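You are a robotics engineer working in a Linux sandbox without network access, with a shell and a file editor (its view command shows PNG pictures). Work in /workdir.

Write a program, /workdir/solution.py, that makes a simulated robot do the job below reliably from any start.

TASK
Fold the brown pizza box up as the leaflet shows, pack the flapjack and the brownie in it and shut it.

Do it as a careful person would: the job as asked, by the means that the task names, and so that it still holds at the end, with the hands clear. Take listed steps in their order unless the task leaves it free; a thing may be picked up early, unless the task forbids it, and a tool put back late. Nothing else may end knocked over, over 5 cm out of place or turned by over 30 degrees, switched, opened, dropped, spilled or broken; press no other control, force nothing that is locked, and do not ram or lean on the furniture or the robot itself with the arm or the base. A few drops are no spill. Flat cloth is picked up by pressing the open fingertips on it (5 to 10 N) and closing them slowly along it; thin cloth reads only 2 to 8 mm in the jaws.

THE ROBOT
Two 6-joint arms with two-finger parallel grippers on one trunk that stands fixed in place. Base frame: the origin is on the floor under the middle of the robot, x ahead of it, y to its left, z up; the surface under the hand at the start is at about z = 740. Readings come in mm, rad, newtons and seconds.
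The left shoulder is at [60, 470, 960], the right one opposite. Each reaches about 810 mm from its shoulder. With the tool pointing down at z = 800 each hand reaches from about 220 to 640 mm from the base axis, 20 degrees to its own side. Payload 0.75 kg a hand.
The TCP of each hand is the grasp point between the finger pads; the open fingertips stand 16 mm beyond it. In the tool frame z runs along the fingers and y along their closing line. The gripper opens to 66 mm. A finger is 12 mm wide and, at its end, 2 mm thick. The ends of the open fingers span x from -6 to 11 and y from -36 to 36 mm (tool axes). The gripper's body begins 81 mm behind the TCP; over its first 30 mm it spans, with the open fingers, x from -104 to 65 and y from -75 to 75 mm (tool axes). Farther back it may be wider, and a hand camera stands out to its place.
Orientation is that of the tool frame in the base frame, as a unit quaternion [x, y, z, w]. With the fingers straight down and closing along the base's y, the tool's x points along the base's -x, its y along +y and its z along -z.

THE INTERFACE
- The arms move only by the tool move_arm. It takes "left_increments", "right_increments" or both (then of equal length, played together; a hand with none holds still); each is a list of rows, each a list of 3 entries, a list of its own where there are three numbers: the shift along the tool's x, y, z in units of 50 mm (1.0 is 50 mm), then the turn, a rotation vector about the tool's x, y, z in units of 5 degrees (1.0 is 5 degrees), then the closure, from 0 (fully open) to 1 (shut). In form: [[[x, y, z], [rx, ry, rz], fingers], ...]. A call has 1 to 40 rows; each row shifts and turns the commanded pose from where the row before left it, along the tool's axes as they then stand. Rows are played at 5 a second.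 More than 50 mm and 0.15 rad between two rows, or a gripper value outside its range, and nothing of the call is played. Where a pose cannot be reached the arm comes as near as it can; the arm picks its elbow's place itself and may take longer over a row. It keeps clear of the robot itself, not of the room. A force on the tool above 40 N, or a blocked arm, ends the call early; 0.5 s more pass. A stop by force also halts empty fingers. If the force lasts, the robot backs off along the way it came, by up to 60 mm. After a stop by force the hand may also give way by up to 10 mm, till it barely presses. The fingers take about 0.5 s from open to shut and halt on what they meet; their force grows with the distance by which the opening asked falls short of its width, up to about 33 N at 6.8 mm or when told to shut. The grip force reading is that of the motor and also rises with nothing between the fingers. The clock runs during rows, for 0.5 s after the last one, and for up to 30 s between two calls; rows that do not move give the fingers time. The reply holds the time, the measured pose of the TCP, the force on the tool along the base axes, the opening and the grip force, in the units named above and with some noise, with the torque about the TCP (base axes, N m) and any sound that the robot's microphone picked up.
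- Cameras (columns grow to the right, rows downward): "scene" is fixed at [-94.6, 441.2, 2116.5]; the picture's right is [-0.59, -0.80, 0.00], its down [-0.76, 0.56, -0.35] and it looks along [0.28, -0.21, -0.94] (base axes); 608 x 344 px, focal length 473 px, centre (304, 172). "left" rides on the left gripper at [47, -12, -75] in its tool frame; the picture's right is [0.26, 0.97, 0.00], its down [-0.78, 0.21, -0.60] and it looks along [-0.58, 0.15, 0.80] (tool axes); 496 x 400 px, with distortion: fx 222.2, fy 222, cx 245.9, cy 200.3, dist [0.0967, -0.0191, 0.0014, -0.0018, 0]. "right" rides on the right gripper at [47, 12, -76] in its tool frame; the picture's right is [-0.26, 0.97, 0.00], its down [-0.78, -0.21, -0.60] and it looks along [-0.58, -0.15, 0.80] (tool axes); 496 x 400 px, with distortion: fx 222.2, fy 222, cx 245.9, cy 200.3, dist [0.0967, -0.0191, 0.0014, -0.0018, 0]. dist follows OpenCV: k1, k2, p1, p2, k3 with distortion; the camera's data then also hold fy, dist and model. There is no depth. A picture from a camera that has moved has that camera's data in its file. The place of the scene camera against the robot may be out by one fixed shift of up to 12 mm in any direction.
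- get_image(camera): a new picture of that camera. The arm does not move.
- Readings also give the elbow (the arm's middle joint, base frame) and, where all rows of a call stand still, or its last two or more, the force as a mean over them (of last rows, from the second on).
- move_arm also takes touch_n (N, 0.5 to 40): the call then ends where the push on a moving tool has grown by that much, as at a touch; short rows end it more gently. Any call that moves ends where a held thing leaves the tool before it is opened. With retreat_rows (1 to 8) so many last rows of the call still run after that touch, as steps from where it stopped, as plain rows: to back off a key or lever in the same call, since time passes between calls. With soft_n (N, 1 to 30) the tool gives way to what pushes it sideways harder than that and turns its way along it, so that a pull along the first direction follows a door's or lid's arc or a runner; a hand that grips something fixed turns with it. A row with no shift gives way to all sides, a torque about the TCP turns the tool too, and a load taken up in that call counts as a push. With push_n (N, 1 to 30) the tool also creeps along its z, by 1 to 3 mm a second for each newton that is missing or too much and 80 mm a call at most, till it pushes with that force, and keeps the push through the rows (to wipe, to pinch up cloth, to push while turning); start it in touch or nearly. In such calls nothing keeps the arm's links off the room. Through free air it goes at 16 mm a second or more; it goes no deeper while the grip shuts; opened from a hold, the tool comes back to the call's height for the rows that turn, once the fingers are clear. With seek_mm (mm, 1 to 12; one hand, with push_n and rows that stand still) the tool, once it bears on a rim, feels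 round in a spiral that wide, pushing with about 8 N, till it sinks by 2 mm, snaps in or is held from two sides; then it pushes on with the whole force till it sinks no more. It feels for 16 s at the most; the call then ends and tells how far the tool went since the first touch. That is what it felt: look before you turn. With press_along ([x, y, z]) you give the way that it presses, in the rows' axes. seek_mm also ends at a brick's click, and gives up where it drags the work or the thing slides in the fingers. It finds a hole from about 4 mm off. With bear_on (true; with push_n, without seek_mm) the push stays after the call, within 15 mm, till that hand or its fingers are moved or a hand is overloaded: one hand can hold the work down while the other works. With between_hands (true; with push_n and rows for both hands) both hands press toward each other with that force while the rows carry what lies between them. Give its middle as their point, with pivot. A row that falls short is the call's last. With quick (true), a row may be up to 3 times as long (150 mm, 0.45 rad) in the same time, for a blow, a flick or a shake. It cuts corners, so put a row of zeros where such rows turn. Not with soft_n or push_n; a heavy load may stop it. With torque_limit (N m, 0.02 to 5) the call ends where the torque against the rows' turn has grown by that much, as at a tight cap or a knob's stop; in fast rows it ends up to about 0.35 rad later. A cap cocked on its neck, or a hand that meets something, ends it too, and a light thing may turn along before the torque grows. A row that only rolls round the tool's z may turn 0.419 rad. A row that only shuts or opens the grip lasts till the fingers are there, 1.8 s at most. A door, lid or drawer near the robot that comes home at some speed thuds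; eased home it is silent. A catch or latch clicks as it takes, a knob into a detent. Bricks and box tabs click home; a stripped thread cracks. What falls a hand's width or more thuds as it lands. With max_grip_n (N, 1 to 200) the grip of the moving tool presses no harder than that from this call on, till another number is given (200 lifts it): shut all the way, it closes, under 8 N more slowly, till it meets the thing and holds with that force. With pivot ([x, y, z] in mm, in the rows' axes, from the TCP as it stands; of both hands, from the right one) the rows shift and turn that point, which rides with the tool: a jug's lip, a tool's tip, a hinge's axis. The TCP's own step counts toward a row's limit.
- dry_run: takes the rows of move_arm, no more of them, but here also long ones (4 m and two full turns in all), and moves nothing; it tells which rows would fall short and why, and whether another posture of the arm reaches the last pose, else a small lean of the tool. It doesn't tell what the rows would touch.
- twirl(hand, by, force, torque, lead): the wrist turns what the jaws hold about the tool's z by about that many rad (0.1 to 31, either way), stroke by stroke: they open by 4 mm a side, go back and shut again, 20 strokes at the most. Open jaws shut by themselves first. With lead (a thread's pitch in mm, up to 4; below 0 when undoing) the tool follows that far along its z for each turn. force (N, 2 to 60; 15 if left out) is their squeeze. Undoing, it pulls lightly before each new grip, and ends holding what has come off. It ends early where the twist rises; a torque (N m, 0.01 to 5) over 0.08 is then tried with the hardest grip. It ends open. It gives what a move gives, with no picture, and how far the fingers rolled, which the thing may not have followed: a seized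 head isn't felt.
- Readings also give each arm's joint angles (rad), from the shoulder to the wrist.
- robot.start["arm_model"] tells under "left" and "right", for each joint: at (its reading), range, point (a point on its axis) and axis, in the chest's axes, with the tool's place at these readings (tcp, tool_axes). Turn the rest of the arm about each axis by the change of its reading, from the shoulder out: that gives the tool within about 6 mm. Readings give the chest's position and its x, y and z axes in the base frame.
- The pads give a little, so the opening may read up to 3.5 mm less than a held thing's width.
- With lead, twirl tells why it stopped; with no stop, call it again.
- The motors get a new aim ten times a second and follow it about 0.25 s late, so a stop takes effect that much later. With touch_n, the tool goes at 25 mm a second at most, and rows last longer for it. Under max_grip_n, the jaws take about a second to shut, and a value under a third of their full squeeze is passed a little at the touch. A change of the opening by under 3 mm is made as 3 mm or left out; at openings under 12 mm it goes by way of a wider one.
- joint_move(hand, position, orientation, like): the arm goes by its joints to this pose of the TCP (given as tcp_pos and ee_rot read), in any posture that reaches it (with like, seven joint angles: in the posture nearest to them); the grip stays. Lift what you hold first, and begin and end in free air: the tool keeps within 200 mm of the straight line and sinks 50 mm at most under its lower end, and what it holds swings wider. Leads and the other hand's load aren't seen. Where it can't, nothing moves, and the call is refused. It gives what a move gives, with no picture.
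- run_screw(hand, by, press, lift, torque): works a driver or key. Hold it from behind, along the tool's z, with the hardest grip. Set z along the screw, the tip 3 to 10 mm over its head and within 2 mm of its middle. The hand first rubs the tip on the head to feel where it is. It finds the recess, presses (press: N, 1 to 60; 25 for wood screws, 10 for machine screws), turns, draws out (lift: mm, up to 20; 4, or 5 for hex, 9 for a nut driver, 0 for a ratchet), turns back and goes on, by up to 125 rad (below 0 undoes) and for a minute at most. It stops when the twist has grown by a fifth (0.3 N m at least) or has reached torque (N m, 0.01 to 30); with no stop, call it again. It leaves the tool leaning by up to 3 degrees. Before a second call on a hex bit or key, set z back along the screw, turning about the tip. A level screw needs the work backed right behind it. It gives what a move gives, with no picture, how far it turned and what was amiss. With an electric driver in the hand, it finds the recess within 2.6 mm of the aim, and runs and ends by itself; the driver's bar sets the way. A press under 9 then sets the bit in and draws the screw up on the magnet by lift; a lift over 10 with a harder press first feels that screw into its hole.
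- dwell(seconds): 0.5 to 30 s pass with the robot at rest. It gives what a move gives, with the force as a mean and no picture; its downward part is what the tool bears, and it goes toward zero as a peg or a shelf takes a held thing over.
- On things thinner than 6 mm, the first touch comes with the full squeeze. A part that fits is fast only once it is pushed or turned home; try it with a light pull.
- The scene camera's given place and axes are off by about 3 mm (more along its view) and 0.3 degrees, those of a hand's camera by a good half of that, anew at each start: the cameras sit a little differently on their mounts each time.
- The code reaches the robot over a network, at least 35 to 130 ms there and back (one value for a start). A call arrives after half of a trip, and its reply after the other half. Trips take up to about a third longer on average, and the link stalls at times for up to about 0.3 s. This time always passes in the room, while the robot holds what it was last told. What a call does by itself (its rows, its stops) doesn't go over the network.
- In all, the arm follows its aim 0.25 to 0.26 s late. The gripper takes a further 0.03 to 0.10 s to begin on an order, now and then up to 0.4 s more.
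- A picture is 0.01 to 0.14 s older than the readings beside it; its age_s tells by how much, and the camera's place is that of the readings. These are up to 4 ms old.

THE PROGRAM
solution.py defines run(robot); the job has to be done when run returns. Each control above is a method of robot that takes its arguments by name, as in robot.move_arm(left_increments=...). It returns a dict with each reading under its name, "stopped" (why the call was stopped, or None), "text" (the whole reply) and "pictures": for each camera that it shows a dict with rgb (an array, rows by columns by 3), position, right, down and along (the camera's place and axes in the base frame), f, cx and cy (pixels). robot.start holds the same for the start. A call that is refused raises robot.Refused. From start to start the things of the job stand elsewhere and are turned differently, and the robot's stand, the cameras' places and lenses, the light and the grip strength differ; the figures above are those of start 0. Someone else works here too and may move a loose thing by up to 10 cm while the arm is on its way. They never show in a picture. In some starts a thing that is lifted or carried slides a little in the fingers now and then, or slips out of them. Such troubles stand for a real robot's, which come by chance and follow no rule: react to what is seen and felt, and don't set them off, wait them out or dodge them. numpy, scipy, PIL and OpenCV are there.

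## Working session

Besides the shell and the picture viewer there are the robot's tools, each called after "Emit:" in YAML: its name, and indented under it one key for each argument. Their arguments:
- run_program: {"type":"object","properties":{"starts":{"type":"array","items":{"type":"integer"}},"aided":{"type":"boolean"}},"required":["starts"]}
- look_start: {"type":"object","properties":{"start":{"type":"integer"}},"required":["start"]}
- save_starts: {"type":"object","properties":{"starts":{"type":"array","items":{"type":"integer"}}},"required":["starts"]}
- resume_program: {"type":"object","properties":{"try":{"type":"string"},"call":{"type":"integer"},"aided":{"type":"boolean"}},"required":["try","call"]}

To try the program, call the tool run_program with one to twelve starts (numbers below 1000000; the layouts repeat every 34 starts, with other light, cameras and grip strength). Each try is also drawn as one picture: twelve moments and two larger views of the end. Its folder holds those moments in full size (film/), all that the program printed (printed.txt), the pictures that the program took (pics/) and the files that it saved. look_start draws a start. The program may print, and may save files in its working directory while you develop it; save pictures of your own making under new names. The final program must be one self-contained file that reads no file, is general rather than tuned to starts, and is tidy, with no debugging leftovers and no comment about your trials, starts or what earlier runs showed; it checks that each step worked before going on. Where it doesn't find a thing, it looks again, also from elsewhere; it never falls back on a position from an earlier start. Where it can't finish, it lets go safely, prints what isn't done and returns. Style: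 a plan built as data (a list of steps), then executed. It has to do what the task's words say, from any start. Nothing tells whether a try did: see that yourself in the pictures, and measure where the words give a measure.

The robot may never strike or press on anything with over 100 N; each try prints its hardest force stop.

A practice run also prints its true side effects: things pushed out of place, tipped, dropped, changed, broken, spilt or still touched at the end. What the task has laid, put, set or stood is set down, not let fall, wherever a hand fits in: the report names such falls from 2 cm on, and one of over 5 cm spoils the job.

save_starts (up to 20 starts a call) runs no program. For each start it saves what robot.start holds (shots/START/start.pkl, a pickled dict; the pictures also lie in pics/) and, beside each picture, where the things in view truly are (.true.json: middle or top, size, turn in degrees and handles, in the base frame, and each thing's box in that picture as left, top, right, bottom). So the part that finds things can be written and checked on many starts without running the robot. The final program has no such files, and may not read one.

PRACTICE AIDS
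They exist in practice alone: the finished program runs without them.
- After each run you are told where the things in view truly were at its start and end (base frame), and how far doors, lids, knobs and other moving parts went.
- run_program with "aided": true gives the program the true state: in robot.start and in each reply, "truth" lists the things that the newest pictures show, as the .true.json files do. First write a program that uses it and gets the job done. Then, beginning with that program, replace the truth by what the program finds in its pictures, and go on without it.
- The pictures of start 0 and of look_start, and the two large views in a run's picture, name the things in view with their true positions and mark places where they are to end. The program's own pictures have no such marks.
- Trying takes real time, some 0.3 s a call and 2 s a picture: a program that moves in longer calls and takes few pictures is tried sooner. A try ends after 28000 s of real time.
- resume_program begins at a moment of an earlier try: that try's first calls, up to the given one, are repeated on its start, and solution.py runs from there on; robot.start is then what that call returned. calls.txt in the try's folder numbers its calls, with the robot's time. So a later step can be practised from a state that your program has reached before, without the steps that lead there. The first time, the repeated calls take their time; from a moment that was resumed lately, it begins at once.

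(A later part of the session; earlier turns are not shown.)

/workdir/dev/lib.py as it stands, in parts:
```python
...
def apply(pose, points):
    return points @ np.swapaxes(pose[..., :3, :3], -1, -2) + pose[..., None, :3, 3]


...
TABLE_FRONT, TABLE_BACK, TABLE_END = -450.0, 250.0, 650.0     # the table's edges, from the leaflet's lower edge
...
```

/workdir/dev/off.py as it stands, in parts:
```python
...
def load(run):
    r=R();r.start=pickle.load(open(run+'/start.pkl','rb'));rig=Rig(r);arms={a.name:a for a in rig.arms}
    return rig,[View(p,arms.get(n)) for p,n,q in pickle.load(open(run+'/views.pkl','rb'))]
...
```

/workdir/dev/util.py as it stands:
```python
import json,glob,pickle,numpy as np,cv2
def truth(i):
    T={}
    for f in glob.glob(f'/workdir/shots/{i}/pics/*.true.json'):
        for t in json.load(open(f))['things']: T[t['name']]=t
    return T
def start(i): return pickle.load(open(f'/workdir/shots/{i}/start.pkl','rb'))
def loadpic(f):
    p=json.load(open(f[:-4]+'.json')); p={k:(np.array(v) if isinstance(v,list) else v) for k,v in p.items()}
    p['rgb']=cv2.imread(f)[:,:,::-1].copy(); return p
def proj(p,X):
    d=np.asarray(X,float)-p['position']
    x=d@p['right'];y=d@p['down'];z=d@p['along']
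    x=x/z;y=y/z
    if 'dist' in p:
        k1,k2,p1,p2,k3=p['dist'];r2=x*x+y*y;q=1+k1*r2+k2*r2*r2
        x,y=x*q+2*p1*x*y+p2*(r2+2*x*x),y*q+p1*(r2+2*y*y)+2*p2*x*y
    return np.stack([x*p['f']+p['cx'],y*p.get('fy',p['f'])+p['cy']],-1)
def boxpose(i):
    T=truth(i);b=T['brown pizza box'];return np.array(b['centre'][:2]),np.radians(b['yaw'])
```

```bash
cd /workdir; cat src/h_plan.py src/i_look.py src/j_move.py
```

```text
# ---------------------------------------------------------------- where the box has to lie

SPACING = np.array([20, 30, 8.])       # of the places that are weighed: x, y, yaw
SWING = np.array([1, 1, 4.])           # mm that a change of x, y and yaw counts as
LEAST_SPARE = 2.0
BAR_GAP = 20.0                         # a bar that comes nearer than this to the work is in its way
DRAG_TURN = .06                        # degrees that the flat blank can be turned for each mm that it is dragged


def box_room(room, course, places, supports=np.zeros((0, 2))):
    """How much room the box has at each of the places, while it goes through these angles."""
    poses = on_table(*places.T)
    spare = room.support(apply(poses, with_column(grid([-66, 66], [-70, 130]), 0))).min(1)
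    spare = np.minimum(spare, room.support(apply(poses, with_column(supports, 0))).min(1, initial=np.inf))
    balls = thinned(np.vstack([BOX.balls(BOX.state(angles)) for angles in course]) - [0, 0, TABLE, 0], 16)
    for some in np.array_split(np.flatnonzero(spare > 0), len(places) // 500 + 1):
        world = placed(poses[some], balls)
        spare[some] = np.minimum(spare[some], room.clearance(world, low=balls[:, 2] < 25).min(1))
    return spare


def bar_gap(bar_poses, floor, box_poses):
    """The gap between a bar and some balls that lie in the box's frame, as seen from above."""
    points = apply(inv(box_poses) @ bar_poses, with_column(BAR.border[0], 0))
    return cKDTree(floor[:, :2]).query(points[..., :2])[0].min(-1)


def crowding(bars, floor, places, gap=BAR_GAP):
    """For each bar and each place of the box, whether the bar is in the way of those balls."""
    return np.array([bar_gap(bar.pose, floor, on_table(*places.T)) < gap for bar in bars], bool).reshape(len(bars), len(places))


def in_the_way(bar, floor, places, least=BAR_GAP - 6):
    """Whether those balls come too near the bar at one place of the box, or on its way along several."""
    gaps = bar_gap(bar.pose, floor, on_table(*places.T))
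    return gaps.min() < min(least, gaps[0] - 3 if len(places) > 1 else np.inf)


class Stations:
    """Weighs the places on the table for each step, and picks a row of them that takes few moves of the box."""

    def __init__(self, rig):
        self.rig, self.known = rig, {}
        axes = [np.arange(240, 750, SPACING[0]), np.arange(-360, 421, SPACING[1]),
                rig.room.box.state[2] + np.arange(-88, 89, SPACING[2])]
        self.places, self.shape = grid(*axes), tuple(map(len, axes))

    def spare(self, casting, step, angles, places):
        room = box_room(self.rig.room, [angles | change for change in step.course], places, step.supports)
        return np.array([min(spare, casting.best(place).spare) if spare > 0 else 0 for place, spare in zip(places, room)])

    def weighed(self, step, angles, now=False):
        """The places that are free before the step, in numbered regions, what each has to spare for the step,
        and the floor that the step needs."""
        key = step, step.situation(angles) if now else None
            casting, free = Casting(self.rig, step, angles, now), box_room(self.rig.room, [angles], self.places) > 3
            regions = ndimage.label(free.reshape(self.shape), np.ones((3, 3, 3)))[0].ravel()
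            spare = np.zeros(len(free))
            spare[free] = self.spare(casting, step, angles, self.places[free])
            self.known[key] = regions, spare, casting.floor

    def choose(self, steps, moves):
        """A place for each of the steps. The more moves the first has had, the less another is worth."""
        here, angles, bars = self.rig.room.box.state[:3], self.rig.room.box.angles, list(self.rig.room.bars)
        places = np.vstack([self.places, here])
        reached, total, crowded, history = np.array([len(self.places)]), np.zeros(1), np.zeros((len(bars), 1), bool), []
        for step in steps:
            regions, spare, floor = self.weighed(step, angles, not history)
            regions = np.r_[regions, regions[self.nearest_free(regions, here)]]
            staying = reached[-1] == len(self.places)
            spare = np.r_[spare, self.spare(Casting(self.rig, step, angles, not history), step, angles, here[None])
                          if staying else 0]
            able = np.flatnonzero(spare >= LEAST_SPARE)
            far = cdist(places[able] * SWING, places[reached] * SWING)
            possible = (regions[able, None] == regions[reached]) & (able[:, None] < len(self.places))
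            if not standing_walls(angles):
                turned = abs(places[able, None, 2] - places[reached, 2])
                possible &= turned < SPACING[2] / 2 + DRAG_TURN * cdist(places[able, :2], places[reached, :2])
            moving = np.where(possible, 3 + far / 150 + 3 * (far < 12) + (0 if history else .5 + 2 * moves), np.inf)
            gaps = np.where(able < len(self.places), BAR_GAP + 10, BAR_GAP)
            crowds = crowding(bars, floor, places[able], gaps)
            parking = np.einsum('b,bn,bm->nm', [bar.parking for bar in bars], crowds, ~crowded)
            costs = total + np.where(far < 1e-6, 0, moving) + parking
            if not np.isfinite(costs).any():
                raise Trouble(f'no place on the table to {step.title}')
            history.append((able, costs.argmin(1)))
            crowded = crowded[:, costs.argmin(1)] | crowds
            reached, total = able, costs.min(1) + np.maximum(16 - spare[able], 0) ** 2 / 20
            angles = angles | step.course[-1]
        k, row = total.argmin(), []
        for able, before in reversed(history):
            row.insert(0, places[able[k]])
            k = before[k]
        return row

    def needs(self, steps, row):
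        """In turn, the floor that each move of the box and each step needs, and the box's places meanwhile."""
        place, angles, needs = self.rig.room.box.state[:3], self.rig.room.box.angles, []
        for step, station in zip(steps, row):
            if not np.allclose(place, station):
                needs.append((floor_balls([angles]), self.path(step, angles, place, station)))
            needs.append((self.weighed(step, angles)[2], station[None]))
            place, angles = station, angles | step.course[-1]
        return needs

    def nearest_free(self, regions, place):
        return np.where(regions > 0, norm((self.places - place) * SWING, axis=1), np.inf).argmin()

    def path(self, step, angles, start, end):
        """Places that lead from one place to another, in straight stretches, and round the bars if that can be."""
        room, floor = self.rig.room, floor_balls([angles])
        free = self.places[self.weighed(step, angles)[0] > 0]
        hindrance = 1 + 8 * crowding(room.bars, floor, free).sum(0)
        a, b = cKDTree(free / SPACING).query_pairs(1.8, output_type='ndarray').T
        lengths = norm((free[a] - free[b]) * SWING, axis=1) * (hindrance[a] + hindrance[b])
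        k, last = (norm((free - place) * SWING, axis=1).argmin() for place in (start, end))
        toward, corners = dijkstra(coo_matrix((lengths, (a, b)), (len(free),) * 2), False, last, True)[1], []
        while k >= 0:
            corners.append(free[k])
            k = toward[k]
        corners, path = corners + [end], [start]
        avoided = [bar for bar in room.bars if not crowding([bar], floor, np.array(corners[2:] + [end]), BAR_GAP - 6).any()]
        while corners:
            for k in reversed(range(len(corners))):
                line = np.linspace(path[-1], corners[k], int(norm((corners[k] - path[-1]) * SWING) / 15) + 2)
                spare = box_room(room, [angles], line)
                if spare.min() > min(3, spare[0] - 1) and not any(in_the_way(bar, floor, line) for bar in avoided):
                    break
            path, corners = path + list(line[1:]), corners[k + 1:]


# ---------------------------------------------------------------- keeping track of the things

ASIDE = [(0, 0), (-130, 0), (0, 130), (0, -130)]       # where to look from, one after another
CLEAR_LEAD = 120                       # pixels by which one guess has to beat the others
WORK_MIDDLE = np.array([400, 100, TABLE])


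def varied(postures, count, start):
    """So many postures that differ as much as can be, in a handy order."""
    weight = np.array([2, 2, 2, 1, 1.5, .7])
    chosen = [postures[norm(postures - start, axis=1).argmin()]]
    while len(chosen) < count:
        chosen.append(postures[cdist(postures * weight, np.array(chosen) * weight).min(1).argmax()])
    tours = [[chosen[0], *rest] for rest in itertools.permutations(chosen[1:])]
    return min(tours, key=lambda tour: norm(np.diff(tour, axis=0), axis=1).sum())


def look_around(rig, target, count):
    """Views of the target, so many from each hand."""
    views = []
    for arm in rig.arms:
        for far in range(380, 700, 50):
            postures = rig.viewpoints(arm, target, [far, far + 60], [0, 15, 28, 40, 50])
            if len(postures) > 60:
                break
        for q in varied(postures, count, arm.goal) if len(postures) else []:
            with suppress(Trouble):
                rig.travel(arm, q, OPEN)
                views.append(rig.look(arm))
        rig.go_home(arm)
    return views


def survey(rig, bars):
    """Find the blank, calibrate both arms on it, and find the leaflet and the bars."""
    room, pictures = rig.room, rig.robot.start['pictures']
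    first = [View(pictures['scene'])] + [View(pictures[arm.name], arm) for arm in rig.arms]
    for arm in sorted(rig.arms, key=lambda arm: -arm.tip[2, 3]):
        rig.go_home(arm)
    for attempt in range(3):
        scene = rig.look()
        views = look_around(rig, WORK_MIDDLE, 2) if attempt else first
        room.box = find_box([scene] + views, {}, np.arange(-180, 180, 6.), LOOSE)
        if room.box:
            views = look_around(rig, apply(room.box.pose, np.array([[0, 20, 0]]))[0], 6)
            if calibrate(rig.arms, views, room.box):
                room.leaflet = find_leaflet(table_map([scene] + views))
                if room.leaflet is not None:
                    break
    else:
        raise Trouble('the blank and the leaflet were not both found')
    rig.wait(.5)
    for arm in rig.arms:
        arm.sync()
    for bar in bars:
        if not find_bar([scene] + views, room, bar):
            seek_bar(rig, bar)
        room.bars.append(bar)


def seek_bar(rig, bar):
    """Look for a lost bar where the scene's camera suggests, where it last was, and then along the table."""
    views = [rig.look()]
    place, score = likeliest_place(views, rig.room, bar)
    targets = [np.r_[place[:2], TABLE]] * int(score > .9) + [bar.pose[:3, 3]]
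    for target in targets + list(apply(rig.room.leaflet, grid([-230], (-250, 0, -500, 250, 500), [0]))):
        with suppress(Trouble):
            views.append(rig.look_over(target, height=380))
            if find_bar(views[-1:], rig.room, bar):
                return
    raise Trouble(f'the {bar.name} was not found')


def miss_bars(view, room):
    """Note the bars that ought to show in a view and do not."""
    for bar in room.bars:
        belief = bar.roughly(4, 2)
        fit = fit_outline(view.of_bar(bar, room.box), BAR, belief.state, belief.cov, TIGHT, NARROW)
        bar.lost |= fit.due > 25 and (fit.share < .4 or norm(fit.state[:2] - bar.state[:2]) > 10)


def seek_box(rig, guesses):
    """Find the box anew, folded as in one of the guesses."""
    box = rig.room.box
    for aside in ASIDE:
        views = [rig.look(), rig.look_over(apply(box.pose, np.array([[0, 60, 0]]))[0], aside, 450)]
        for guess in guesses:
            found = find_box(views, box.angles | guess, box.state[2] + np.arange(-60, 61, 6.), TIGHT)
            if found:
                box.expect_place(found.state[:3], 8, 3)
                return
    raise Trouble('the box was not found')


def inspect(rig, guesses, focus=(0, 0), beside=(0, 0)):
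    """Find out by looking where the box lies, which guess about its angles holds, and how large they are.

    Where the pictures do not tell the guesses apart, the first is taken.
    """
    box = rig.room.box
    for attempt in range(2):
        beliefs, scores, seen = [], np.zeros(len(guesses)), False
        scores[0] = CLEAR_LEAD / 2
        for guess in guesses:
            belief = box.roughly(10, 3, 3)
            belief.expect_angles(guess, 12)
            beliefs.append(belief)
        for aside in ASIDE[:3]:
            view = rig.look_over(apply(box.pose, np.array([[*focus, 0]]))[0], np.add(beside, aside))
            fits = [fit_outline(view, BOX, belief.state, belief.cov, TIGHT, WIDE[2:]) for belief in beliefs]
            if max(fit.share for fit in fits) < .6:
                continue
            for belief, fit in zip(beliefs, fits):
                belief.state, belief.cov = fit.state, fit.cov
            surest = max(fits, key=lambda fit: fit.share)
            scores += view.agreement(BOX, [np.r_[surest.state[:3], fit.state[3:]] for fit in fits], surest.camera)
            best, seen = beliefs[scores.argmax()], True
            rivals = [score for score, belief in zip(scores, beliefs) if abs(belief.state - best.state).max() > 25]
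            if scores.max() > max(rivals, default=0) + CLEAR_LEAD:
                break
        if seen:
            box.state, box.cov = best.state, best.cov
            miss_bars(view, rig.room)
            return
        if attempt == 0:
            seek_box(rig, guesses)
    raise Trouble('the box does not look as it should')


# ---------------------------------------------------------------- moving the box


class Slide(Step):
    """Take the box by a side wall, or press on the flat blank with both fingertips, and slide it along a path."""
    order = ('take', 'leave')
    touched = WALLS

    def parts(self, angles):
        grips = list(wall_grips(angles, (-45, 0, 45), (-40, -20, 0, 20, 40)))
        return [map(self.pinching, grips) if grips else self.dragging()]

    @staticmethod
    def pinching(grip):
        return Role({'take': taking(grip) + [Way(shift(z=2) @ grip, 0)], 'leave': leaving(grip)},
                    cost=4 * (1 + grip[2, 2]) * 5 + abs(grip[1, 3]) / 20)

    @staticmethod
    def dragging():
        for v, azimuth, tilt, roll in itertools.product((-35, 35, 235), range(0, 360, 30), TILTS, (0, 180)):
            above, near, on = (shift(0, v, z + 5 * sin(tilt)) @ pointing(azimuth, tilt, roll) for z in (70, CARD + 9, CARD))
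            yield Role({'take': [Way(above), Way(near), Way(on, load=(0, 0, -3), pace=3), Way(on, load=(0, 0, -14), rest=1)],
                        'leave': [Way(on), Way(near, pace=5), Way(above)]}, cost=abs(tilt - 30) / 6 + v / 60)

    def leg(self, rig, path):
        """The hand and the role that get farthest along the path, and how far."""
        part, options = Casting(rig, self, rig.room.box.angles).lead, []
        for arm in rig.arms:
            q, spare = map(np.array, zip(*(part.fitness(arm, rig.room, on_table(*place)) for place in path)))
            spare[1:][abs(np.diff(q, axis=0)).max((2, 3)) > 60] = -1
            spare = np.minimum.accumulate(spare)
            for role, own in zip(part.roles, spare.T):
                count = max((own > 3).sum(), min((own > 0).sum(), 3))
                options.append((count, min(own[count - 1], 15) - role.cost, arm, role))
        count, _, arm, role = max(options, key=lambda option: option[:2])
        if count < 2:
            raise Trouble('no hand can move the box')
        return Hand(rig, arm, role), count

    def along(self, rig, path):
        box = rig.room.box
        hand, count = self.leg(rig, path)
        hand.come('take')
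        held = hand.role.beats['take'][-1]
        if held.gap:
            hand.feel('take', UP)
        else:
            hand.play('take')
            check_pinch(hand)
        held = held.within(inv(box.pose) @ hand.frame)
        ways = []
        for before, place in zip(path, path[1:count]):
            way = held.within(on_table(*place))
            heading = unit((way.pose - on_table(*before) @ held.pose)[:3, 3])
            ways.append(replace(way, load=way.load - .3 * way.load[2] * heading, pace=16))
        rig.go(hand.arm, ways)
        if not held.gap:
            rig.go(hand.arm, [ways[-1]], shift(*(ways[-1].pose - hand.arm.tip)[:2, 3]))
        hand.frame = on_table(*path[count - 1]) @ inv(box.pose) @ hand.frame
        box.expect_place(path[count - 1], 10, 3)
        hand.play('leave')
```

```bash
cd /workdir; cat src/k_bars.py src/l_run.py
```

```text
# ---------------------------------------------------------------- handling the bars

BAR_GRIP = 4.0                         # well under what dents them
LIFT = 35.0
HANDY = 6.0                            # with this much to spare, a bar is within reach
GRIP_CHOICES = grid((-20, 0, 20), range(-50, 51, 10), (0, 180)).T          # along the bar, tilt, roll
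GRIPS = shift(0, GRIP_CHOICES[0], 4 + 5 * sin(abs(GRIP_CHOICES[1]))) @ pointing(90, *GRIP_CHOICES[1:])
GRIP_COSTS = abs(GRIP_CHOICES[0]) / 5 + abs(GRIP_CHOICES[1]) / 12
PACKING_GRIPS = abs(GRIP_CHOICES[1]) <= 20
PLAIN_GRIPS = (GRIP_CHOICES[0] == 0) & (GRIP_CHOICES[1] % 20 == 0)
CONTACTS = [turn('z', heading) @ shift(-half, along)                       # where to push, x pointing into the bar
            for heading in range(0, 360, 90) for half, along in ([(62.5, 0)] if heading % 180 else grid([26], (-35, 0, 35)))]
NUDGE_TILTS = np.arange(0, 49, 8)
GYRATION = 36.0                        # the mean distance of its underside from its middle


def spare_at(rig, arm, poses, gap, bar):
    """How much an arm has to spare with its hand at each of the poses, where it may touch only that bar.
    With no bar given, the loose things do not count."""
    spare = np.minimum(arm.solve(poses)[1], ENOUGH)
    able = spare > 0
    if able.any():
        balls = placed(poses[able], hand_balls(gap))
        loose = 2 * apart(balls, thinned(rig.room.loose_balls(bar), 12)) + 8 if bar else np.inf
        spare[able] = np.minimum(spare[able], np.minimum(rig.room.clearance(balls), loose).min(1))
    return spare


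def grip_spare(rig, arm, bar, poses, which=slice(None)):
    """For each pose of a bar and each grip, how much the arm has to spare in taking it or laying it down so."""
    hands = poses[..., None, :, :] @ GRIPS[which]
    spare = np.minimum(*(spare_at(rig, arm, shift(z=z) @ hands, OPEN, bar) for z in (0, 50))) - GRIP_COSTS[which]
    return np.minimum(spare, rig.room.clearance(placed(poses, BAR_BALLS)).min(-1, keepdims=True) + 18)


def ease(rig, poses):
    """How much an arm has to spare in reaching for a bar at each of the poses, in a grip that fits into the box."""
    return np.max([grip_spare(rig, arm, None, poses, PACKING_GRIPS) for arm in rig.arms], (0, -1))


def bar_room(rig, bar, poses):
    """How much room a bar has on the table at each of the poses."""
    balls = placed(poses, BAR_BALLS)
    room = np.minimum(rig.room.clearance(balls, low=True), apart(balls, thinned(rig.room.loose_balls(bar), 12)) + 8)
    return np.minimum(room, rig.room.support(balls[..., :3]) - 15).min(-1)


def settle(rig, arm, way):
    """Go to a waypoint, and tell the shift that makes up for how far off the fingers come to rest."""
    rig.go(arm, [replace(way, rest=1)])
    return shift(*(way.pose - arm.tip)[:3, 3].clip(-4, 4) / 2)


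def check_bar(arm):
    if not arm.holds_bar:
        raise Trouble(f'the {arm.name} hand has no bar in it')


def take_bar(rig, arm, bar, grip):
    rig.travel_to(arm, shift(z=50) @ bar.pose @ grip, OPEN)
    rig.confirm(arm, bar)
    correction = settle(rig, arm, Way(shift(z=22) @ bar.pose @ grip))
    rig.confirm(arm, bar)
    pose = correction @ bar.pose @ grip
    rig.go(arm, [Way(shift(z=22) @ pose), Way(pose, pace=8)])
    rig.go(arm, [Way(pose, 0, rest=7)], max_grip_n=BAR_GRIP)
    check_bar(arm)
    rig.go(arm, [Way(shift(z=LIFT) @ pose, 0, pace=8)])
    check_bar(arm)


def lay_bar(rig, arm, bar, grip, target, height):
    """Carry the bar that is held to so high over its target, lower it, let go and rise again."""
    pose = target @ grip
    rig.travel_to(arm, shift(z=height) @ pose, 0, bar, grip)
    pose = settle(rig, arm, Way(shift(z=15) @ pose, 0, pace=12)) @ pose
    check_bar(arm)
    rig.go(arm, [Way(pose, 0, pace=4, rest=1)])
    free = arm.width + 9
    rig.go(arm, [Way(pose, free, rest=4)])
    rig.room.put(bar, place_of(target))
    rig.go(arm, [Way(shift(z=max(height, 50)) @ pose, free, pace=12)], max_grip_n=FULL_GRIP)


def move_bar(rig, arm, bar, grip, target, height):
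    """Take a bar to the target. If that fails while the bar is still held, it is laid back."""
    bar.lost = True
    take_bar(rig, arm, bar, grip)
    try:
        lay_bar(rig, arm, bar, grip, target, height)
    except Trouble:
        if arm.holds_bar:
            arm.sync()
            lay_bar(rig, arm, bar, grip, bar.pose, LIFT)
        else:
            bar.expect_place(place_of(arm.tip @ inv(grip)), 30, 30)
        raise


def hindrance(clashes):
    """How bad it is to be in the way of these needs: the sooner the worse."""
    return np.r_[100, .85 ** np.arange(1, len(clashes))] @ clashes


def bar_hindrance(bar, needs):
    return hindrance([bar.height > 0 or in_the_way(bar, *need) for need in needs])


def parking_spots(rig, bar, needs, most):
    """Poses for a bar and their merit. Best are those clear of all needs; of use are those that hinder less than
    so much, and those from which an arm can take the bar on to one of these."""
    room = rig.room
    poses = on_table(*grid(range(200, 790, 30), range(-760, 950, 30), range(0, 180, 30)).T)
    poses = poses[(room.support(poses[:, :3, 3]) > 55) & (cdist(poses[:, :3, 3], room.cut_off).min(1) > 90)]
    poses = poses[bar_room(rig, bar, poses) > 15]
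    if not standing_walls(room.box.angles):
        u, v, yaw = grid(range(-60, 61, 30), range(-120, 121, 30), range(0, 180, 30)).T
        poses = np.vstack([poses, room.box.pose @ shift(u, v, CARD) @ turn('z', yaw)])
    poses = poses[ease(rig, poses) > 2 * HANDY]
    gaps = np.array([bar_gap(poses[:, None], thinned(floor, 8), on_table(*places[::-2].T)).min(1)
                     for floor, places in needs])
    hinders, on_card = hindrance(gaps < BAR_GAP + 6), poses[:, 2, 3] > TABLE
    merit = np.where(hinders > 0, gaps[0].clip(0, 45) / 9 - 3 * hinders, 24 + gaps.min(0).clip(0, 65) / 5)
    merit = direct = np.where((hinders <= most) & ~on_card, merit, -np.inf)
    for arm in () if bar.handed_on else rig.arms:
        spare = grip_spare(rig, arm, bar, poses, PLAIN_GRIPS)
        onward = np.where(spare > 8, direct[:, None], -np.inf).max(0, initial=-np.inf)
        merit = np.maximum(merit, np.where(spare > 10, onward + spare / 4, -np.inf).max(1) - 14 - 3 * on_card)
    return poses[np.isfinite(merit)], merit[np.isfinite(merit)]


def parking_options(rig, bar, spots, merit):
    """Score, arm, grip and pose for laying a bar on one of the spots."""
    for arm in rig.arms:
        pick = grip_spare(rig, arm, bar, bar.pose)
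        for k, about in itertools.product(np.flatnonzero(pick > 0), (0, 180)):
            targets = spots @ turn('z', about)
            spare = np.minimum(grip_spare(rig, arm, bar, targets, [k])[:, 0], pick[k])
            far = norm((targets - bar.pose)[:, :3, 3], axis=1)
            turned = abs(wrap(atan(targets[:, 1, 0], targets[:, 0, 0]) - bar.state[2]))
            scores = merit - far / 120 - turned / 60 - np.maximum(14 - spare, 0) ** 2 / 20
            scores[(spare < 2) | (far + turned < 25)] = -np.inf
            best = np.argsort(-scores)[:6]
            yield from ((scores[n], arm, GRIPS[k], targets[n]) for n in best if scores[n] > -np.inf)


def park(rig, bar, needs, most=0):
    """Lay a bar aside, where it hinders the needs by so much at the most. Tells whether there was a place for it."""
    for _ in range(6):
        options = list(parking_options(rig, bar, *parking_spots(rig, bar, needs, most)))
        if not options:
            break
        _, arm, grip, target = max(options, key=lambda option: option[0])
        start, end = (arm.solve(shift(z=LIFT) @ pose @ grip)[0] for pose in (bar.pose, target))
        if rig.route(arm, start, end, 0, bar, grip) is not None:
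            move_bar(rig, arm, bar, grip, target, LIFT)
            rig.confirm(arm, bar)
            bar.lost, bar.handed_on = False, bar_hindrance(bar, needs) > most
            rig.go_home(arm)
            return True
        rig.room.cut_off.append(target[:3, 3])
    return False


def pushed(contact, far):
    """Where a bar gets to, in its own frame, when a finger goes so far along the x of a frame on its side."""
    pose = shift()
    for _ in range(int(far / 5)):
        lever = (pose @ contact - pose)[1::-1, 3] * [-1, 1] / GYRATION
        step = np.linalg.solve(np.eye(2) + np.outer(lever, lever), 5 * contact[:2, 0])
        pose = shift(*step) @ pose @ turn('z', np.degrees(lever @ step / GYRATION))
    return pose


def stroke(rig, arm, bar, contact, far):
    """The poses, in the bar's frame, by which shut fingers best push so far at a contact, and their merit.
    The fingers may lean differently at the two ends."""
    azimuth, roll, tilt = grid(range(0, 360, 20), range(0, 360, 90), NUDGE_TILTS).T
    overhang = 12 * np.tan(np.radians(tilt + 15)) * np.maximum(-cos(azimuth), 0)
    hands = shift(-7 - overhang, 0, 4 + 5 * sin(tilt)) @ pointing(azimuth, tilt, roll)
    points = contact @ shift(np.array([-9, -9, far, far - 8]), 0, np.array([45, 0, 0, 45]))
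    poses = (points[:, None] @ hands).reshape(2, 2, -1, len(NUDGE_TILTS), 4, 4)
    spare = spare_at(rig, arm, bar.pose @ poses, 0, bar).min(1)
    merit = np.where(spare > -1, np.minimum(spare, 16) - NUDGE_TILTS / 8, -np.inf)
    k = merit.max(2).min(0).argmax()
    return merit.max(2)[:, k].min(), np.vstack([poses[end, :, k, merit[end, k].argmax()] for end in (0, 1)])


def nudge(rig, bar):
    """Push a bar that is hard to reach along the table with shut fingers. Tells whether that could be of use."""
    options, now = [], ease(rig, bar.pose)
    if now > HANDY:
        return False
    for contact, far in itertools.product(CONTACTS, (30, 50, 70)):
        moved = np.array([pushed(contact, part * far) for part in (0, .5, 1)])
        room, gain = bar_room(rig, bar, bar.pose @ moved), ease(rig, bar.pose @ moved[-1])
        if room[1:].min() >= min(10, room[0] - 3) and gain > now + 8:
            for arm in rig.arms:
                merit, line = stroke(rig, arm, bar, contact, far)
                options += [(merit + min(gain, 16) - far / 25, arm, line, moved[-1])] * int(merit > -np.inf)
    if not options:
        return False
    _, arm, line, move = max(options, key=lambda option: option[0])
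    bar.lost = True
    rig.travel_to(arm, bar.pose @ line[0], 0)
    rig.confirm(arm, bar)
    rig.go(arm, [Way(pose, 0, pace=8) for pose in line[1:]], bar.pose)
    bar.expect_place(place_of(bar.pose @ move), 12, 10)
    rig.go_home(arm)
    return True


def make_way(rig, bar, needs):
    """Do what can be done about a bar that is in the way of a need. Tells whether to choose the box's places anew."""
    hinders = bar_hindrance(bar, needs)
    if not hinders:
        return False
    if park(rig, bar, needs, hinders / 2) or bar.parking > PARKING and nudge(rig, bar):
        bar.parking = 2 * PARKING
        return True
    bar.parking *= 3
    return bar.parking < 30 * PARKING


class Pack(Step):
    """Lay a bar across the base of the box."""
    order = ('put', 'leave')

    def __init__(self, bar, v, front):
        self.bar, self.slot = bar, shift(0, v, CARD) @ turn('z', 90)
        self.front = front             # the bar has to lie behind this line

    @property
    def title(self):
        return f'pack the {self.bar.name}'

    def situation(self, angles):
        return tuple(np.round(self.bar.state / 5))

    def make_ready(self, rig, later):
        """A bar that is hard to reach waits till the other is out of the way, and is then brought nearer."""
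        box, spare = rig.room.box, ease(rig, self.bar.pose)
        if spare > HANDY:
            return False
        if isinstance(later[0], Pack) and ease(rig, later[0].bar.pose) > spare:
            self.bar, later[0].bar = later[0].bar, self.bar
            return True
        return nudge(rig, self.bar) or park(rig, self.bar, [(floor_balls([box.angles]), box.state[None, :3])])

    def parts(self, angles):
        return [(self.packing(grip, cost, about) for grip, cost in zip(GRIPS, GRIP_COSTS) for about in (0, 180))]

    def packing(self, grip, cost, about):
        put, pick = self.slot @ turn('z', about) @ grip, self.bar.pose @ grip
        return Role({'put': [Way(shift(z=75) @ put, 0), Way(put, 0)], 'leave': [Way(shift(z=75) @ put, 60)]}, cost,
                    (shift(z=50) @ pick, pick))

    def perform(self, rig, hand):
        grip = inv(self.bar.pose) @ hand.role.pick[-1]
        move_bar(rig, hand.arm, self.bar, grip, rig.room.box.pose @ hand.role.beats['put'][-1].pose @ inv(grip), 75)

    def done(self, rig):
        room, bar = rig.room, self.bar
        for aside in ASIDE[:2]:
            if bar.lost:
                find_bar([rig.look_over(room.box.pose[:3, 3], aside)], room, bar)
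        u, v, _ = apply(inv(room.box.pose) @ bar.pose, with_column(BAR.border[0], 0)).T
        if bar.lost or abs(u).max() > 90 or v.max() > 93 or v.min() < self.front:
            return False
        room.bars.remove(bar)
        return True


# ---------------------------------------------------------------- the plan and carrying it out

ATTEMPTS = 4
PREPARATIONS = 20                      # moves of the box or the bars ahead of one step


def make_plan(flapjack, brownie):
    """The leaflet's steps, with the bars packed before the lid is shut."""
    return [
        *[Crease(f'{side} wall', 57.7, 89, 85, [f'{side} front ear', f'{side} back ear']) for side in SIDES],
        *[Ear(side, end) for end in ('front', 'back') for side in SIDES],
        RaiseFront(),
        RollFront(),
        *[Crease(f'{side} wing', 50, 91, 86) for side in SIDES],
        Crease('flap', 50, 62, 45),
        RaiseLid(),
        Pack(flapjack, 36, 2),
        Pack(brownie, -31, -88),
        Shut(),
    ]


def prepare(rig, stations, steps):
    """Bring the box to where the first of the steps can be done, with no bar in the way. Gives its cast."""
    room, moves = rig.room, 0
    for _ in range(PREPARATIONS):
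        for bar in room.bars:
            if bar.lost:
                seek_bar(rig, bar)
        if steps[0].make_ready(rig, steps[1:]):
            continue
        needs = stations.needs(steps, stations.choose(steps, moves))
        if any(make_way(rig, bar, needs) for bar in room.bars):
            continue
        floor, places = needs[0]
        if any(in_the_way(bar, floor, places, 4) for bar in room.bars):
            raise Trouble('a bar is in the way')
        if len(places) == 1:
            return Casting(rig, steps[0], room.box.angles).best(places[0])
        Slide().along(rig, places)
        rig.withdraw()
        inspect(rig, [{}])
        moves += 1
    raise Trouble('the box did not get to its place')


def seen_done(rig, step, guesses):
    """Take the hands away and look whether the step has worked."""
    for _ in range(2):
        rig.recover()
        try:
            inspect(rig, guesses, step.focus)
            return step.done(rig)
        except Trouble as trouble:
            print(f'{step.title}: {trouble}')
    raise Trouble('the box cannot be made out')


def carry_out(rig, stations, steps):
    """Do the first of the steps, till it is seen to be done."""
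    step = steps[0]
    for _ in range(ATTEMPTS):
        guesses = [{}]
        try:
            cast = prepare(rig, stations, steps)
            guesses += step.mishaps + step.course[-1:]
            lead, *helps = cast.roles
            step.perform(rig, Hand(rig, cast.arm, lead), *(Hand(rig, rig.other(cast.arm), role) for role in helps))
            guesses.reverse()
        except Trouble as trouble:
            print(f'{step.title}: {trouble}')
        if seen_done(rig, step, guesses):
            return
    raise Trouble(f'could not {step.title}')


def run(robot):
    rig, bars = Rig(robot), [Bar(name) for name in TINTS]
    plan = make_plan(*bars)
    try:
        survey(rig, bars)
        stations = Stations(rig)
        while plan:
            carry_out(rig, stations, plan)
            plan.pop(0)
        print('The box is folded, packed and shut.')
    except (Trouble, robot.Refused) as trouble:
        print(f'Given up: {trouble}. Not done:', '; '.join(step.title for step in plan))
        with suppress(Trouble, robot.Refused):
            rig.recover()
```

```bash
cd /workdir; ls runs 2>/dev/null | tail -5; ls -d runs/077* | head; cat dev/off.py; cat dev/tail.py; cat dev/sm.sh dev/lg.sh
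```

```text
077_start57
077_start58
077_start59
077_start60
077_start61
runs/077_start50
runs/077_start51
runs/077_start52
runs/077_start53
runs/077_start54
runs/077_start55
runs/077_start56
runs/077_start57
runs/077_start58
runs/077_start59
"""offline helpers"""
import sys,time,pickle,glob,json;sys.path.insert(0,'/workdir/dev')
import util,flatfit
from lib import *
np.set_printoptions(precision=1,suppress=True,linewidth=200)
class R: pass
def true_place(i): return place_of(flatfit.true_box(list(util.truth(i%34).values())))
def mkbars(places):
    bars=[Bar(k) for k in TINTS]
    for b,p in zip(bars,places): b.state[:3]=p;b.lost=False
    return bars
def oldbar(v,k):
    t=Bar(list(TINTS)[k]);vars(t).update({k:x for k,x in v.items() if k!='shape'});return t
def load(run):
    r=R();r.start=pickle.load(open(run+'/start.pkl','rb'));rig=Rig(r);arms={a.name:a for a in rig.arms}
    return rig,[View(p,arms.get(n)) for p,n,q in pickle.load(open(run+'/views.pkl','rb'))]
def overlay(view,shape,state,pose=None,s=1):
    pose=view.pose if pose is None else pose
    im=cv2.resize(view.rgb.astype(np.uint8)[:,:,::-1],None,fx=s,fy=s,interpolation=cv2.INTER_CUBIC)
    pts,owner,out,tg=match_outline(view,shape,state,pose,3)
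    u=view.project(apply(shape.parts(state)[owner],pts[:,None])[:,0],pose)
    for p,t in zip(u,tg):
        ok=np.isfinite(t[0]) and norm(t-p)<1.3
        cv2.circle(im,(int((p[0]+.5)*s),int((p[1]+.5)*s)),1 if s>1 else 0,(0,255,0) if ok else (0,0,255),-1)
    return im
def mont(ims,cols,out='/tmp/m.png'):
    H=max(i.shape[0] for i in ims);W=max(i.shape[1] for i in ims);M=np.zeros((-(-len(ims)//cols)*H,cols*W,3),np.uint8)
    for k,im in enumerate(ims): M[k//cols*H:k//cols*H+im.shape[0],k%cols*W:k%cols*W+im.shape[1]]=im
    cv2.imwrite(out,M)
def loadcal(run):
    rig,views=load(run);c,p=pickle.load(open(run+'/cal.pkl','rb'))
    for a,(o,cam,s) in zip(rig.arms,c): a.offset,a.camera,a.seat=o,cam,s
    rig.room.box=Thing(BOX,p);return rig,views
RUNS=sorted(r[:-8] for r in glob.glob('runs/04[56]_start*/cal.pkl'))
def loadroom(run):
    rig,views=loadcal(run);l,e,b,bars=pickle.load(open(run+'/room.pkl','rb'));rig.room.leaflet=l;rig.room.bars=mkbars(bars);return rig,views
def truthrig(i):
    r=R();r.start=util.start(i);rig=Rig(r);l,b,bars=pickle.load(open('/workdir/dev/rooms.pkl','rb'))[i]
    rig.room.leaflet=l;rig.room.box=Thing(BOX,b);rig.room.bars=mkbars(bars)
    for a in rig.arms: a.q=a.goal=rig.home(a);a.tip=a.forward(a.q)
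    return rig
def loadstate(run,k):
    d=pickle.load(open(sorted(glob.glob(f'/workdir/runs/{run}*'),key=len)[0]+f'/state{k}.pkl','rb'))
    def thing(v):
        t=Thing(BOX if v['shape'] else BAR,(0,0,0));vars(t).update({k:x for k,x in v.items() if k!='shape'});return t
    rig=Rig.__new__(Rig);rig.heard,rig.arms='',[]
    for v in d['arms']:
        a=Arm.__new__(Arm);vars(a).update(v);rig.arms.append(a)
    rig.room=Room([a.shoulder for a in rig.arms]);rig.room.leaflet=d['leaflet'];rig.room.box=thing(d['box'])
    bars=[oldbar(b,k) for k,b in enumerate(d['bars'])];rig.room.bars=bars[:d.get('loose',2)]
    return rig,make_plan(*([Bar('flapjack'),Bar('brownie')]+bars)[-2:])[-d['left']:]
def pic(run,n,rig):
    f=glob.glob(f'/workdir/runs/{run}*/pics/{n:03d}_*.png')[0];name=f[:-4].split('_')[-1]
    return View(util.loadpic(f),{a.name:a for a in rig.arms}.get(name))
def drawmap(rig,boxes=(),pts=(),s=.42):
    "top view: x up, y left"
    im=np.full((int(1000*s),int(1500*s),3),255,np.uint8)
    def px(p): p=np.atleast_2d(p);return np.round(np.c_[(900-p[:,1])*s,(950-p[:,0])*s]).astype(np.int32)
    def poly(T,P,c,fill=False):
        q=px(apply(T,with_column(np.array(P,float),0)))
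        cv2.fillPoly(im,[q],c) if fill else cv2.polylines(im,[q],True,c,1)
    L=rig.room.leaflet;poly(L,[(-450,-650),(250,-650),(250,650),(-450,650)],(225,225,225),1);poly(L,[(0,-210),(190,-210),(190,210),(0,210)],(200,120,0),1)
    poly(np.eye(4),[(175,-900),(175,900)],(0,0,0))
    for a in rig.arms: cv2.circle(im,tuple(map(int,px(a.shoulder)[0])),int(600*s),(150,150,150),1)
    for p,c in pts:
        for q in px(p): cv2.circle(im,tuple(map(int,q)),1,c,-1)
    for k,(st,c) in enumerate(list(boxes)+[(rig.room.box.state,(0,90,160))]):
        for part,pan in zip(BOX.parts(st),BOX.panels.values()): poly(part,pan.outline,c)
    for b in rig.room.bars: poly(b.pose,BAR.panels['bar'].outline,(0,0,200),1)
    return im
def mockstate(i,k):
    import shutil,os;os.makedirs('/workdir/runs/m',exist_ok=True);shutil.copy(f'/tmp/mock/{i}/state{k}.pkl','/workdir/runs/m/');r=loadstate('m',k);shutil.rmtree('/workdir/runs/m');return r
def picfile(run,call):
    d=sorted(glob.glob(f'/workdir/runs/{run}*'),key=len)[0];calls=[int(l.split()[0]) for l in open(d+'/calls.txt') if 'get_image' in l]
    files=sorted(glob.glob(d+'/pics/*.png'),key=lambda f:int(f.split('/')[-1].split('_')[0]))
    return files[-(len(calls)-calls.index(call))]
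def picc(run,call,rig):
    f=picfile(run,call);return View(util.loadpic(f),{a.name:a for a in rig.arms}.get(f[:-4].split('_')[-1]))


# ======================================================== development only
import pickle, base64, time, traceback, io
np.set_printoptions(precision=0, suppress=True, linewidth=200)
LOG = open('log.txt', 'w')
REF = {'': (0, 0), 'right side': (86.5, 0), 'left side': (-86.5, 0), 'back wall': (0, 91.5), 'front wall': (0, -91.5)}
SHORT = {'right side': 'RS', 'left side': 'LS', 'right back ear': 'rb', 'left back ear': 'lb', 'right front ear': 'rf', 'left front ear': 'lf', 'front wall': 'FW', 'wall top': 'WT', 'inner wall': 'IW', 'back wall': 'BW', 'lid': 'LID', 'lid flap': 'FL', 'right lid wing': 'rw', 'left lid wing': 'lw'}
MINE = {'right wall': 'RS', 'left wall': 'LS', 'flap': 'FL', 'right wing': 'rw', 'left wing': 'lw'}
class Proxy:
    def __init__(s, robot, calls=0):
        s.robot, s.calls, s.last, s.start, s.truth, s.old = robot, calls, robot.start, robot.start, None, {}
        s.known, s.place, s.said = [], np.full(3, np.nan), []
    def __getattr__(s, name):
        def call(**kw):
            s.calls += 1
            reply = getattr(s.robot, name)(**kw)
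            s.last = {**s.last, **reply}
            if reply.get('truth'):
                s.truth = reply['truth']; place = true_place_now()
                if np.isfinite(place).all(): s.place = place
                s.truth = list({x['name']: x for x in s.known + reply['truth']}.values()); s.known = s.truth
            if reply.get('stopped'): log('  STOPPED', reply['stopped'])
            for line in reply.get('text', '').splitlines():
                if not line.startswith(('time', 'left_', 'right_', 'chest', 'stopped in', 'left joints allow', 'right joints allow')) and name != 'get_image' and line.strip() and line not in s.said: log('  >', line[:200]); s.said += [line] * ('heard' not in line)
            return reply
        return call
P = None
def log(*a): print(f"[{P.calls} {P.last['time_s']:.0f}s]", *a, file=LOG, flush=True)
def true_place(): return P.place
def true_place_now():
    t = {x['name'][16:]: x for x in P.truth or [] if x['name'].startswith('brown pizza box')}
    A = np.array([REF[k] for k in REF if k in t]); B = np.array([t[k].get('pivot', t[k]['centre'])[:2] for k in REF if k in t])
    if len(A) < 2: return np.full(3, np.nan)
    a = A - A.mean(0); b = B - B.mean(0); ang = atan((a[:, 0] * b[:, 1] - a[:, 1] * b[:, 0]).sum(), (a * b).sum())
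    return np.r_[B.mean(0) - turn('z', ang)[:2, :2] @ A.mean(0), ang]
def true_angles():
    t = {x['name'][16:]: x for x in P.truth or [] if x['name'].startswith('brown pizza box')}
    return {SHORT[k]: t[k]['now'] for k in SHORT if k in t}
def changes():
    now = true_angles(); now.update(zip(('x', 'y', 'yaw'), true_place()))
    for x in P.truth or []:
        if x['name'] in ('flapjack', 'brownie'): now.update({x['name'][0] + k: v for k, v in zip(('x', 'y', 'z', 'yaw', 'tilt'), [*x['centre'], x['yaw'], x['tilt']])})
        if x['name'] == 'brown pizza box': now['tilt'] = x['tilt']
    out = {k: v for k, v in now.items() if abs(v - P.old.get(k, 0)) > 1.5}
    P.old.update(out)
    return ' '.join(f'{k}={v:.0f}' for k, v in out.items())
def belief(rig):
    b = rig.room.box; t = true_angles(); mine = {MINE.get(k) or SHORT.get(k): v for k, v in b.angles.items()}
    if not t: return f'{b.state[:3]} ' + ' '.join(f'{k}={v:.0f}' for k, v in mine.items() if k and abs(v) > 3)
    return f'err {b.state[:3] - true_place()} ' + ' '.join(f'{k}:{mine[k]:.0f}/{v:.0f}' for k, v in t.items() if abs(mine[k] - v) > 2.5)
def wrap_fn(owner, name, before=None, after=None):
    f = getattr(owner, name) if owner else globals()[name]
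    def g(*a, **k):
        if before: before(*a, **k)
        try: r = f(*a, **k)
        except Trouble as t:
            if not getattr(t, 'logged', 0): log(f'  TROUBLE in {name}: {t}', changes()); t.logged = 1
            raise
        if after: after(r, *a, **k)
        return r
    setattr(owner, name, g) if owner else globals().__setitem__(name, g)
def force(arm): return np.array(P.last[arm.name + '_wrist_force'])
def after_play(r, h, beat, *a, **k):
    if VERBOSE: log(f'   {h.arm.name[0]} {beat} lag{h.lag} F{h.frame[:3, :3].T @ force(h.arm)} w{h.arm.width:.0f}', f'H{a[0].lag} {h.frame[:3, :3].T @ force(a[0].arm)}' if a and beat in ('flick', 'tuck', 'roll') else '', changes())
wrap_fn(Hand, 'play', after=after_play)
wrap_fn(Hand, 'come')
wrap_fn(Hand, 'hold_down', after=lambda r, h, *a, **k: VERBOSE and log(f'   held F{force(h.arm)} load{h.arm.load}', changes()))
wrap_fn(Crease, 'finger', after=lambda r, s, h: VERBOSE and log(f'    finger {np.array(r)} F{force(h.arm)}', changes()))
wrap_fn(Rig, 'confirm', after=lambda r, rig, arm, thing: VERBOSE and log(f'   {arm.name[0]} confirm', belief(rig) if thing.shape is BOX else thing.state[:3], changes()))
wrap_fn(Rig, 'withdraw')
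def before_sync(a):
    if hasattr(a, 'sent'):
        v = to_vector(inv(a.sent) @ a.command(a.q, lean=a.lean))
        if norm(v[:3]) > 9: log('   sync', a.name, v)
wrap_fn(Arm, 'sync', before=before_sync)
wrap_fn(None, 'inspect', after=lambda r, rig, *a, **k: log('  inspect', belief(rig), '|', changes()))
wrap_fn(None, 'seek_bar', after=lambda r, rig, bar, *a: log('  seek_bar', bar.state[:3], changes()))
wrap_fn(None, 'seek_box', before=lambda *a: log('  seek_box'))
wrap_fn(None, 'park', after=lambda r, rig, bar, *s: log('  park at' if r else '  cannot-park', bar.state[:3], bar.handed_on, changes()))
wrap_fn(None, 'nudge', after=lambda r, rig, bar: r and log('  nudge to', bar.state[:3], changes()))
wrap_fn(None, 'take_bar', after=lambda r, rig, arm, *a: log(f'  took w{arm.width} f{P.last[arm.name + "_grasp_force"]}', changes()))
wrap_fn(None, 'lay_bar', after=lambda r, rig, arm, *a: log('  laid', changes()))
wrap_fn(Slide, 'along', before=lambda s, rig, path: log('  slide', path[0], '->', path[-1]), after=lambda r, s, rig, path: log('  slid to', rig.room.box.state[:3], changes()))
wrap_fn(None, 'prepare', after=lambda c, rig, st, steps: log(f'  cast {c.arm.name} spare {c.spare:.0f} at', rig.room.box.state[:3]))
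for cls in (Crease, Ear, RaiseFront, RollFront, RaiseLid, Shut, Pack): wrap_fn(cls, 'perform')
def dump(rig, plan):
    def thing(t): return dict(vars(t), shape=t.shape is BOX)
    return dict(calls=P.calls, arms=[dict(vars(a)) for a in rig.arms], leaflet=rig.room.leaflet, box=thing(rig.room.box), bars=[thing(b) for b in rig.room.bars], left=len(plan), old=P.old)
def restore(d):
    def thing(v, t): vars(t).update({k: x for k, x in v.items() if k != 'shape'}); return t
    rig = Rig.__new__(Rig); rig.robot, rig.heard, rig.arms = P, '', []
    for v in d['arms']:
        a = Arm.__new__(Arm); vars(a).update(v); rig.arms.append(a)
    rig.room = Room([a.shoulder for a in rig.arms]); rig.room.leaflet = d['leaflet']; rig.room.box = thing(d['box'], Thing(BOX, (0, 0, 0)))
    rig.room.bars = [thing(b, Bar(b['name'])) for b in d['bars']]; P.old = d['old']
    return rig, make_plan(*([Bar('flapjack'), Bar('brownie')] + rig.room.bars)[-2:])[-d['left']:]
def run(robot):
    global P
    d = pickle.loads(base64.b64decode(STATE)) if STATE else None
    P = Proxy(robot, d['calls'] if d else 0)
    try:
        if d: rig, plan = restore(d)
        else:
            rig = Rig(P); survey(rig, [Bar(n) for n in TINTS]); plan = make_plan(*rig.room.bars)
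            log('survey', belief(rig), [b.state[:3] for b in rig.room.bars], changes())
        stations = Stations(rig)
        for _ in range(STEPS):
            if not plan: log('ALL DONE'); break
            pickle.dump(dump(rig, plan), open(f'state{15 - len(plan)}.pkl', 'wb'))
            log(f'== {15 - len(plan)} {plan[0].title}')
            carry_out(rig, stations, plan); plan.pop(0)
        pickle.dump(dump(rig, plan), open(f'state{15 - len(plan)}.pkl', 'wb'))
    except Exception:
        print('FAILED', traceback.format_exc()[-700:], file=LOG, flush=True)
    P.get_image(camera='scene'); log('end', changes())
#!/bin/bash
# sm.sh run-prefix : only the notable lines of the logs
cd /workdir; for d in $(ls -d runs/$1 2>/dev/null || ls -d runs/$1*); do echo "## $d"; sed 's/  */ /g; s/\. / /g; s/\.\]/]/g; s/\[ /[/g; s/-0 /0 /g; s/-0\]/0]/g; s/ (the readings are.*//; s/the force on the tool passed its limit/force/' $d/log.txt | awk '/== /{h=$0;n++} /TROUBLE|STOPPED|seek_box|nudge|heard: [^c]|Error|Trouble|ALL DONE/{if(h)print h;h="";print} /inspect/{c[n]++; if(c[n]>0) last=$0} / slide /{s++} / park /{p++} END{print last; print "slides",s,"parks",p}' | cut -c1-${W:-150} | head -${2:-30}; done
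#!/bin/bash
# lg.sh run-prefix [from [to]]
cd /workdir; for d in $(ls -d runs/$1 2>/dev/null || ls -d runs/$1*); do echo "## $d"; sed 's/  */ /g; s/\. / /g; s/\.\]/]/g; s/\[ /[/g; s/-0 /0 /g; s/-0\]/0]/g; s/ (the readings are.*//; s/the force on the tool passed its limit/force/' $d/log.txt | grep -v "joints allow" | sed -n "${2:-1},${3:-400}p" | cut -c1-${W:-170}; done
```

```bash
cd /workdir; ls runs/077_start61; ls runs/077_start61/film | head -3; dev/lg.sh 077_start51 1 75 | grep -v "confirm\| take\| leave"
```

```text
calls.txt
film
film.png
log.txt
pics
printed.txt
solution.py
state0.pkl
state1.pkl
state10.pkl
state11.pkl
state12.pkl
state13.pkl
state2.pkl
state3.pkl
state4.pkl
state5.pkl
state6.pkl
state7.pkl
state8.pkl
state9.pkl
00_0s.png
01_54s.png
02_139s.png
## runs/077_start51
[32 80s] survey err [-6 0 0] [array([244., -50., -3]), array([521., -112., -1])] x=424 y=237 yaw=-2 fx=250 fy=-48 fz=748 fyaw=-3 bx=527 by=-109 bz=748
[32 80s] == 0 fold up the right wall
[39 121s] took w46.3 f3.4 bz=782
[45 141s] laid bx=686 by=-252 bz=748 byaw=-91
[48 147s] park at [680 -253 -90] False 
[48 147s] slide [418 237 -2] -> [440 120 6]
[53 160s] slid to [440 120 6] 
[57 171s] inspect err [-7 -1 0] | 
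[57 171s] slide [448 138 2] -> [440 120 6]
[62 181s] slid to [440 120 6] 
[66 191s] inspect err [-7 -1 0] | 
[66 191s] slide [449 127 3] -> [440 120 6]
[71 202s] slid to [440 120 6] 
[75 212s] inspect err [-7 0 0] | 
[75 212s] slide [450 123 4] -> [440 120 6]
[80 222s] slid to [440 120 6] 
[84 233s] inspect err [-7 0 0] | 
[84 233s] slide [449 122 4] -> [440 120 6]
[89 243s] slid to [440 120 6] 
[93 253s] inspect err [-7 -1 0] | 
[93 253s] slide [449 122 4] -> [440 120 6]
[98 263s] slid to [440 120 6] 
[102 273s] inspect err [-7 -1 0] | 
[102 273s] slide [448 122 4] -> [440 120 6]
[107 284s] slid to [440 120 6] 
[111 294s] inspect err [-7 0 0] | 
[111 294s] slide [449 121 4] -> [440 120 6]
[116 304s] slid to [440 120 6] 
[120 314s] inspect err [-7 0 0] | 
[120 314s] slide [449 121 4] -> [440 120 6]
[125 325s] slid to [440 120 6] 
[129 335s] inspect err [-7 0 0] | 
[129 335s] slide [449 120 4] -> [440 120 6]
[134 345s] slid to [440 120 6] 
[138 355s] inspect err [-7 -1 0] | 
[138 355s] cast left spare 4 at [446 121 4]
[141 366s] r hold lag[0 1 -1] F[-2 -4 17] w0 
[143 368s] held F[-3 -6 26] load[0 0 -21] 
[146 374s] l touch lag[-2 1 -1] F[-12 9 14] w64 
[147 376s] l push lag[0 1 0] F[17 -2 1] w66 y=123
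```

```bash
cd /workdir; grep -h "took" runs/07[07]_start*/log.txt runs/069*/log.txt | sed 's/.*took//' | cut -c1-110 | awk '{printf "%s %s ", $1,$2; for(i=3;i<=NF;i++) if($i ~ /tilt/) printf "%s ", $i; print ""}' | sort | uniq -c | sort -k4 | tail -40; cat > /tmp/t.py <<'E'
from off import *
R_=pickle.load(open('/workdir/dev/rooms.pkl','rb'))
P=np.vstack([apply(R_[i][0],np.array([[TABLE_FRONT,-650,0],[TABLE_FRONT,650,0],[TABLE_BACK,-650,0],[TABLE_BACK,650,0.]])) for i in range(34)])
print(P.min(0),P.max(0))
for i in (0,1,4,27): print(apply(R_[i][0],np.array([[TABLE_FRONT,-650,0],[TABLE_FRONT,650,0],[TABLE_BACK,-650,0],[TABLE_BACK,650,0.]]))[:,:2].ravel())
E
./py /tmp/t.py
```

```text
      1 w50.6 f3.8 
      1 w50.6 f4.0 
      1 w50.6 f4.1 
      1 w50.6 f4.6 
      1 w50.7 f2.7 
      1 w50.7 f2.9 
      1 w50.7 f3.3 
      1 w50.8 f2.3 
      1 w50.8 f3.1 
      1 w50.9 f2.3 
      1 w50.9 f2.7 
      1 w50.9 f2.9 
      1 w51.1 f2.6 
      1 w51.1 f2.7 
      2 w45.2 f4.5 
      2 w47.2 f2.8 
      2 w50.2 f4.4 
      2 w50.3 f4.6 
      2 w50.3 f4.8 
      2 w50.4 f4.4 
      2 w50.9 f3.2 
      1 w46.9 f2.8 btilt=12 
      1 w46.9 f3.3 btilt=15 
      1 w47.7 f2.3 btilt=17 
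      1 w48.2 f2.0 btilt=17 
      1 w46.2 f3.2 btilt=2 
      1 w46.8 f4.0 btilt=3 
      1 w45.9 f3.2 btilt=5 
      1 w50.9 f2.7 ftilt=11 
      1 w50.9 f2.5 ftilt=18 
      1 w49.9 f5.2 ftilt=2 
      1 w50.2 f4.2 ftilt=2 
      1 w50.6 f3.9 ftilt=2 
      1 w50.8 f2.7 ftilt=25 
      1 w50.8 f2.9 ftilt=3 
      1 w50.5 f2.8 ftilt=4 
      1 w51.0 f2.3 ftilt=5 
      1 w50.2 f3.8 ftilt=7 
      1 w50.3 f4.4 ftilt=7 
      1 w50.9 f2.8 ftilt=9 
[-442.7 -602.   740. ] [1097.8 1170.2  740. ]
[ 120.5 -342.   120.5  958.   820.5 -342.   820.5  958. ]
[ 586.2 -411.1 -333.1  508.2 1081.2   83.9  161.9 1003.2]
[ 563.9 -369.6 -371.2  533.4 1050.2  133.9  115.1 1036.9]
[ 509.4 -260.2 -393.6  674.9 1012.9  226.1  109.9 1161.2]
```

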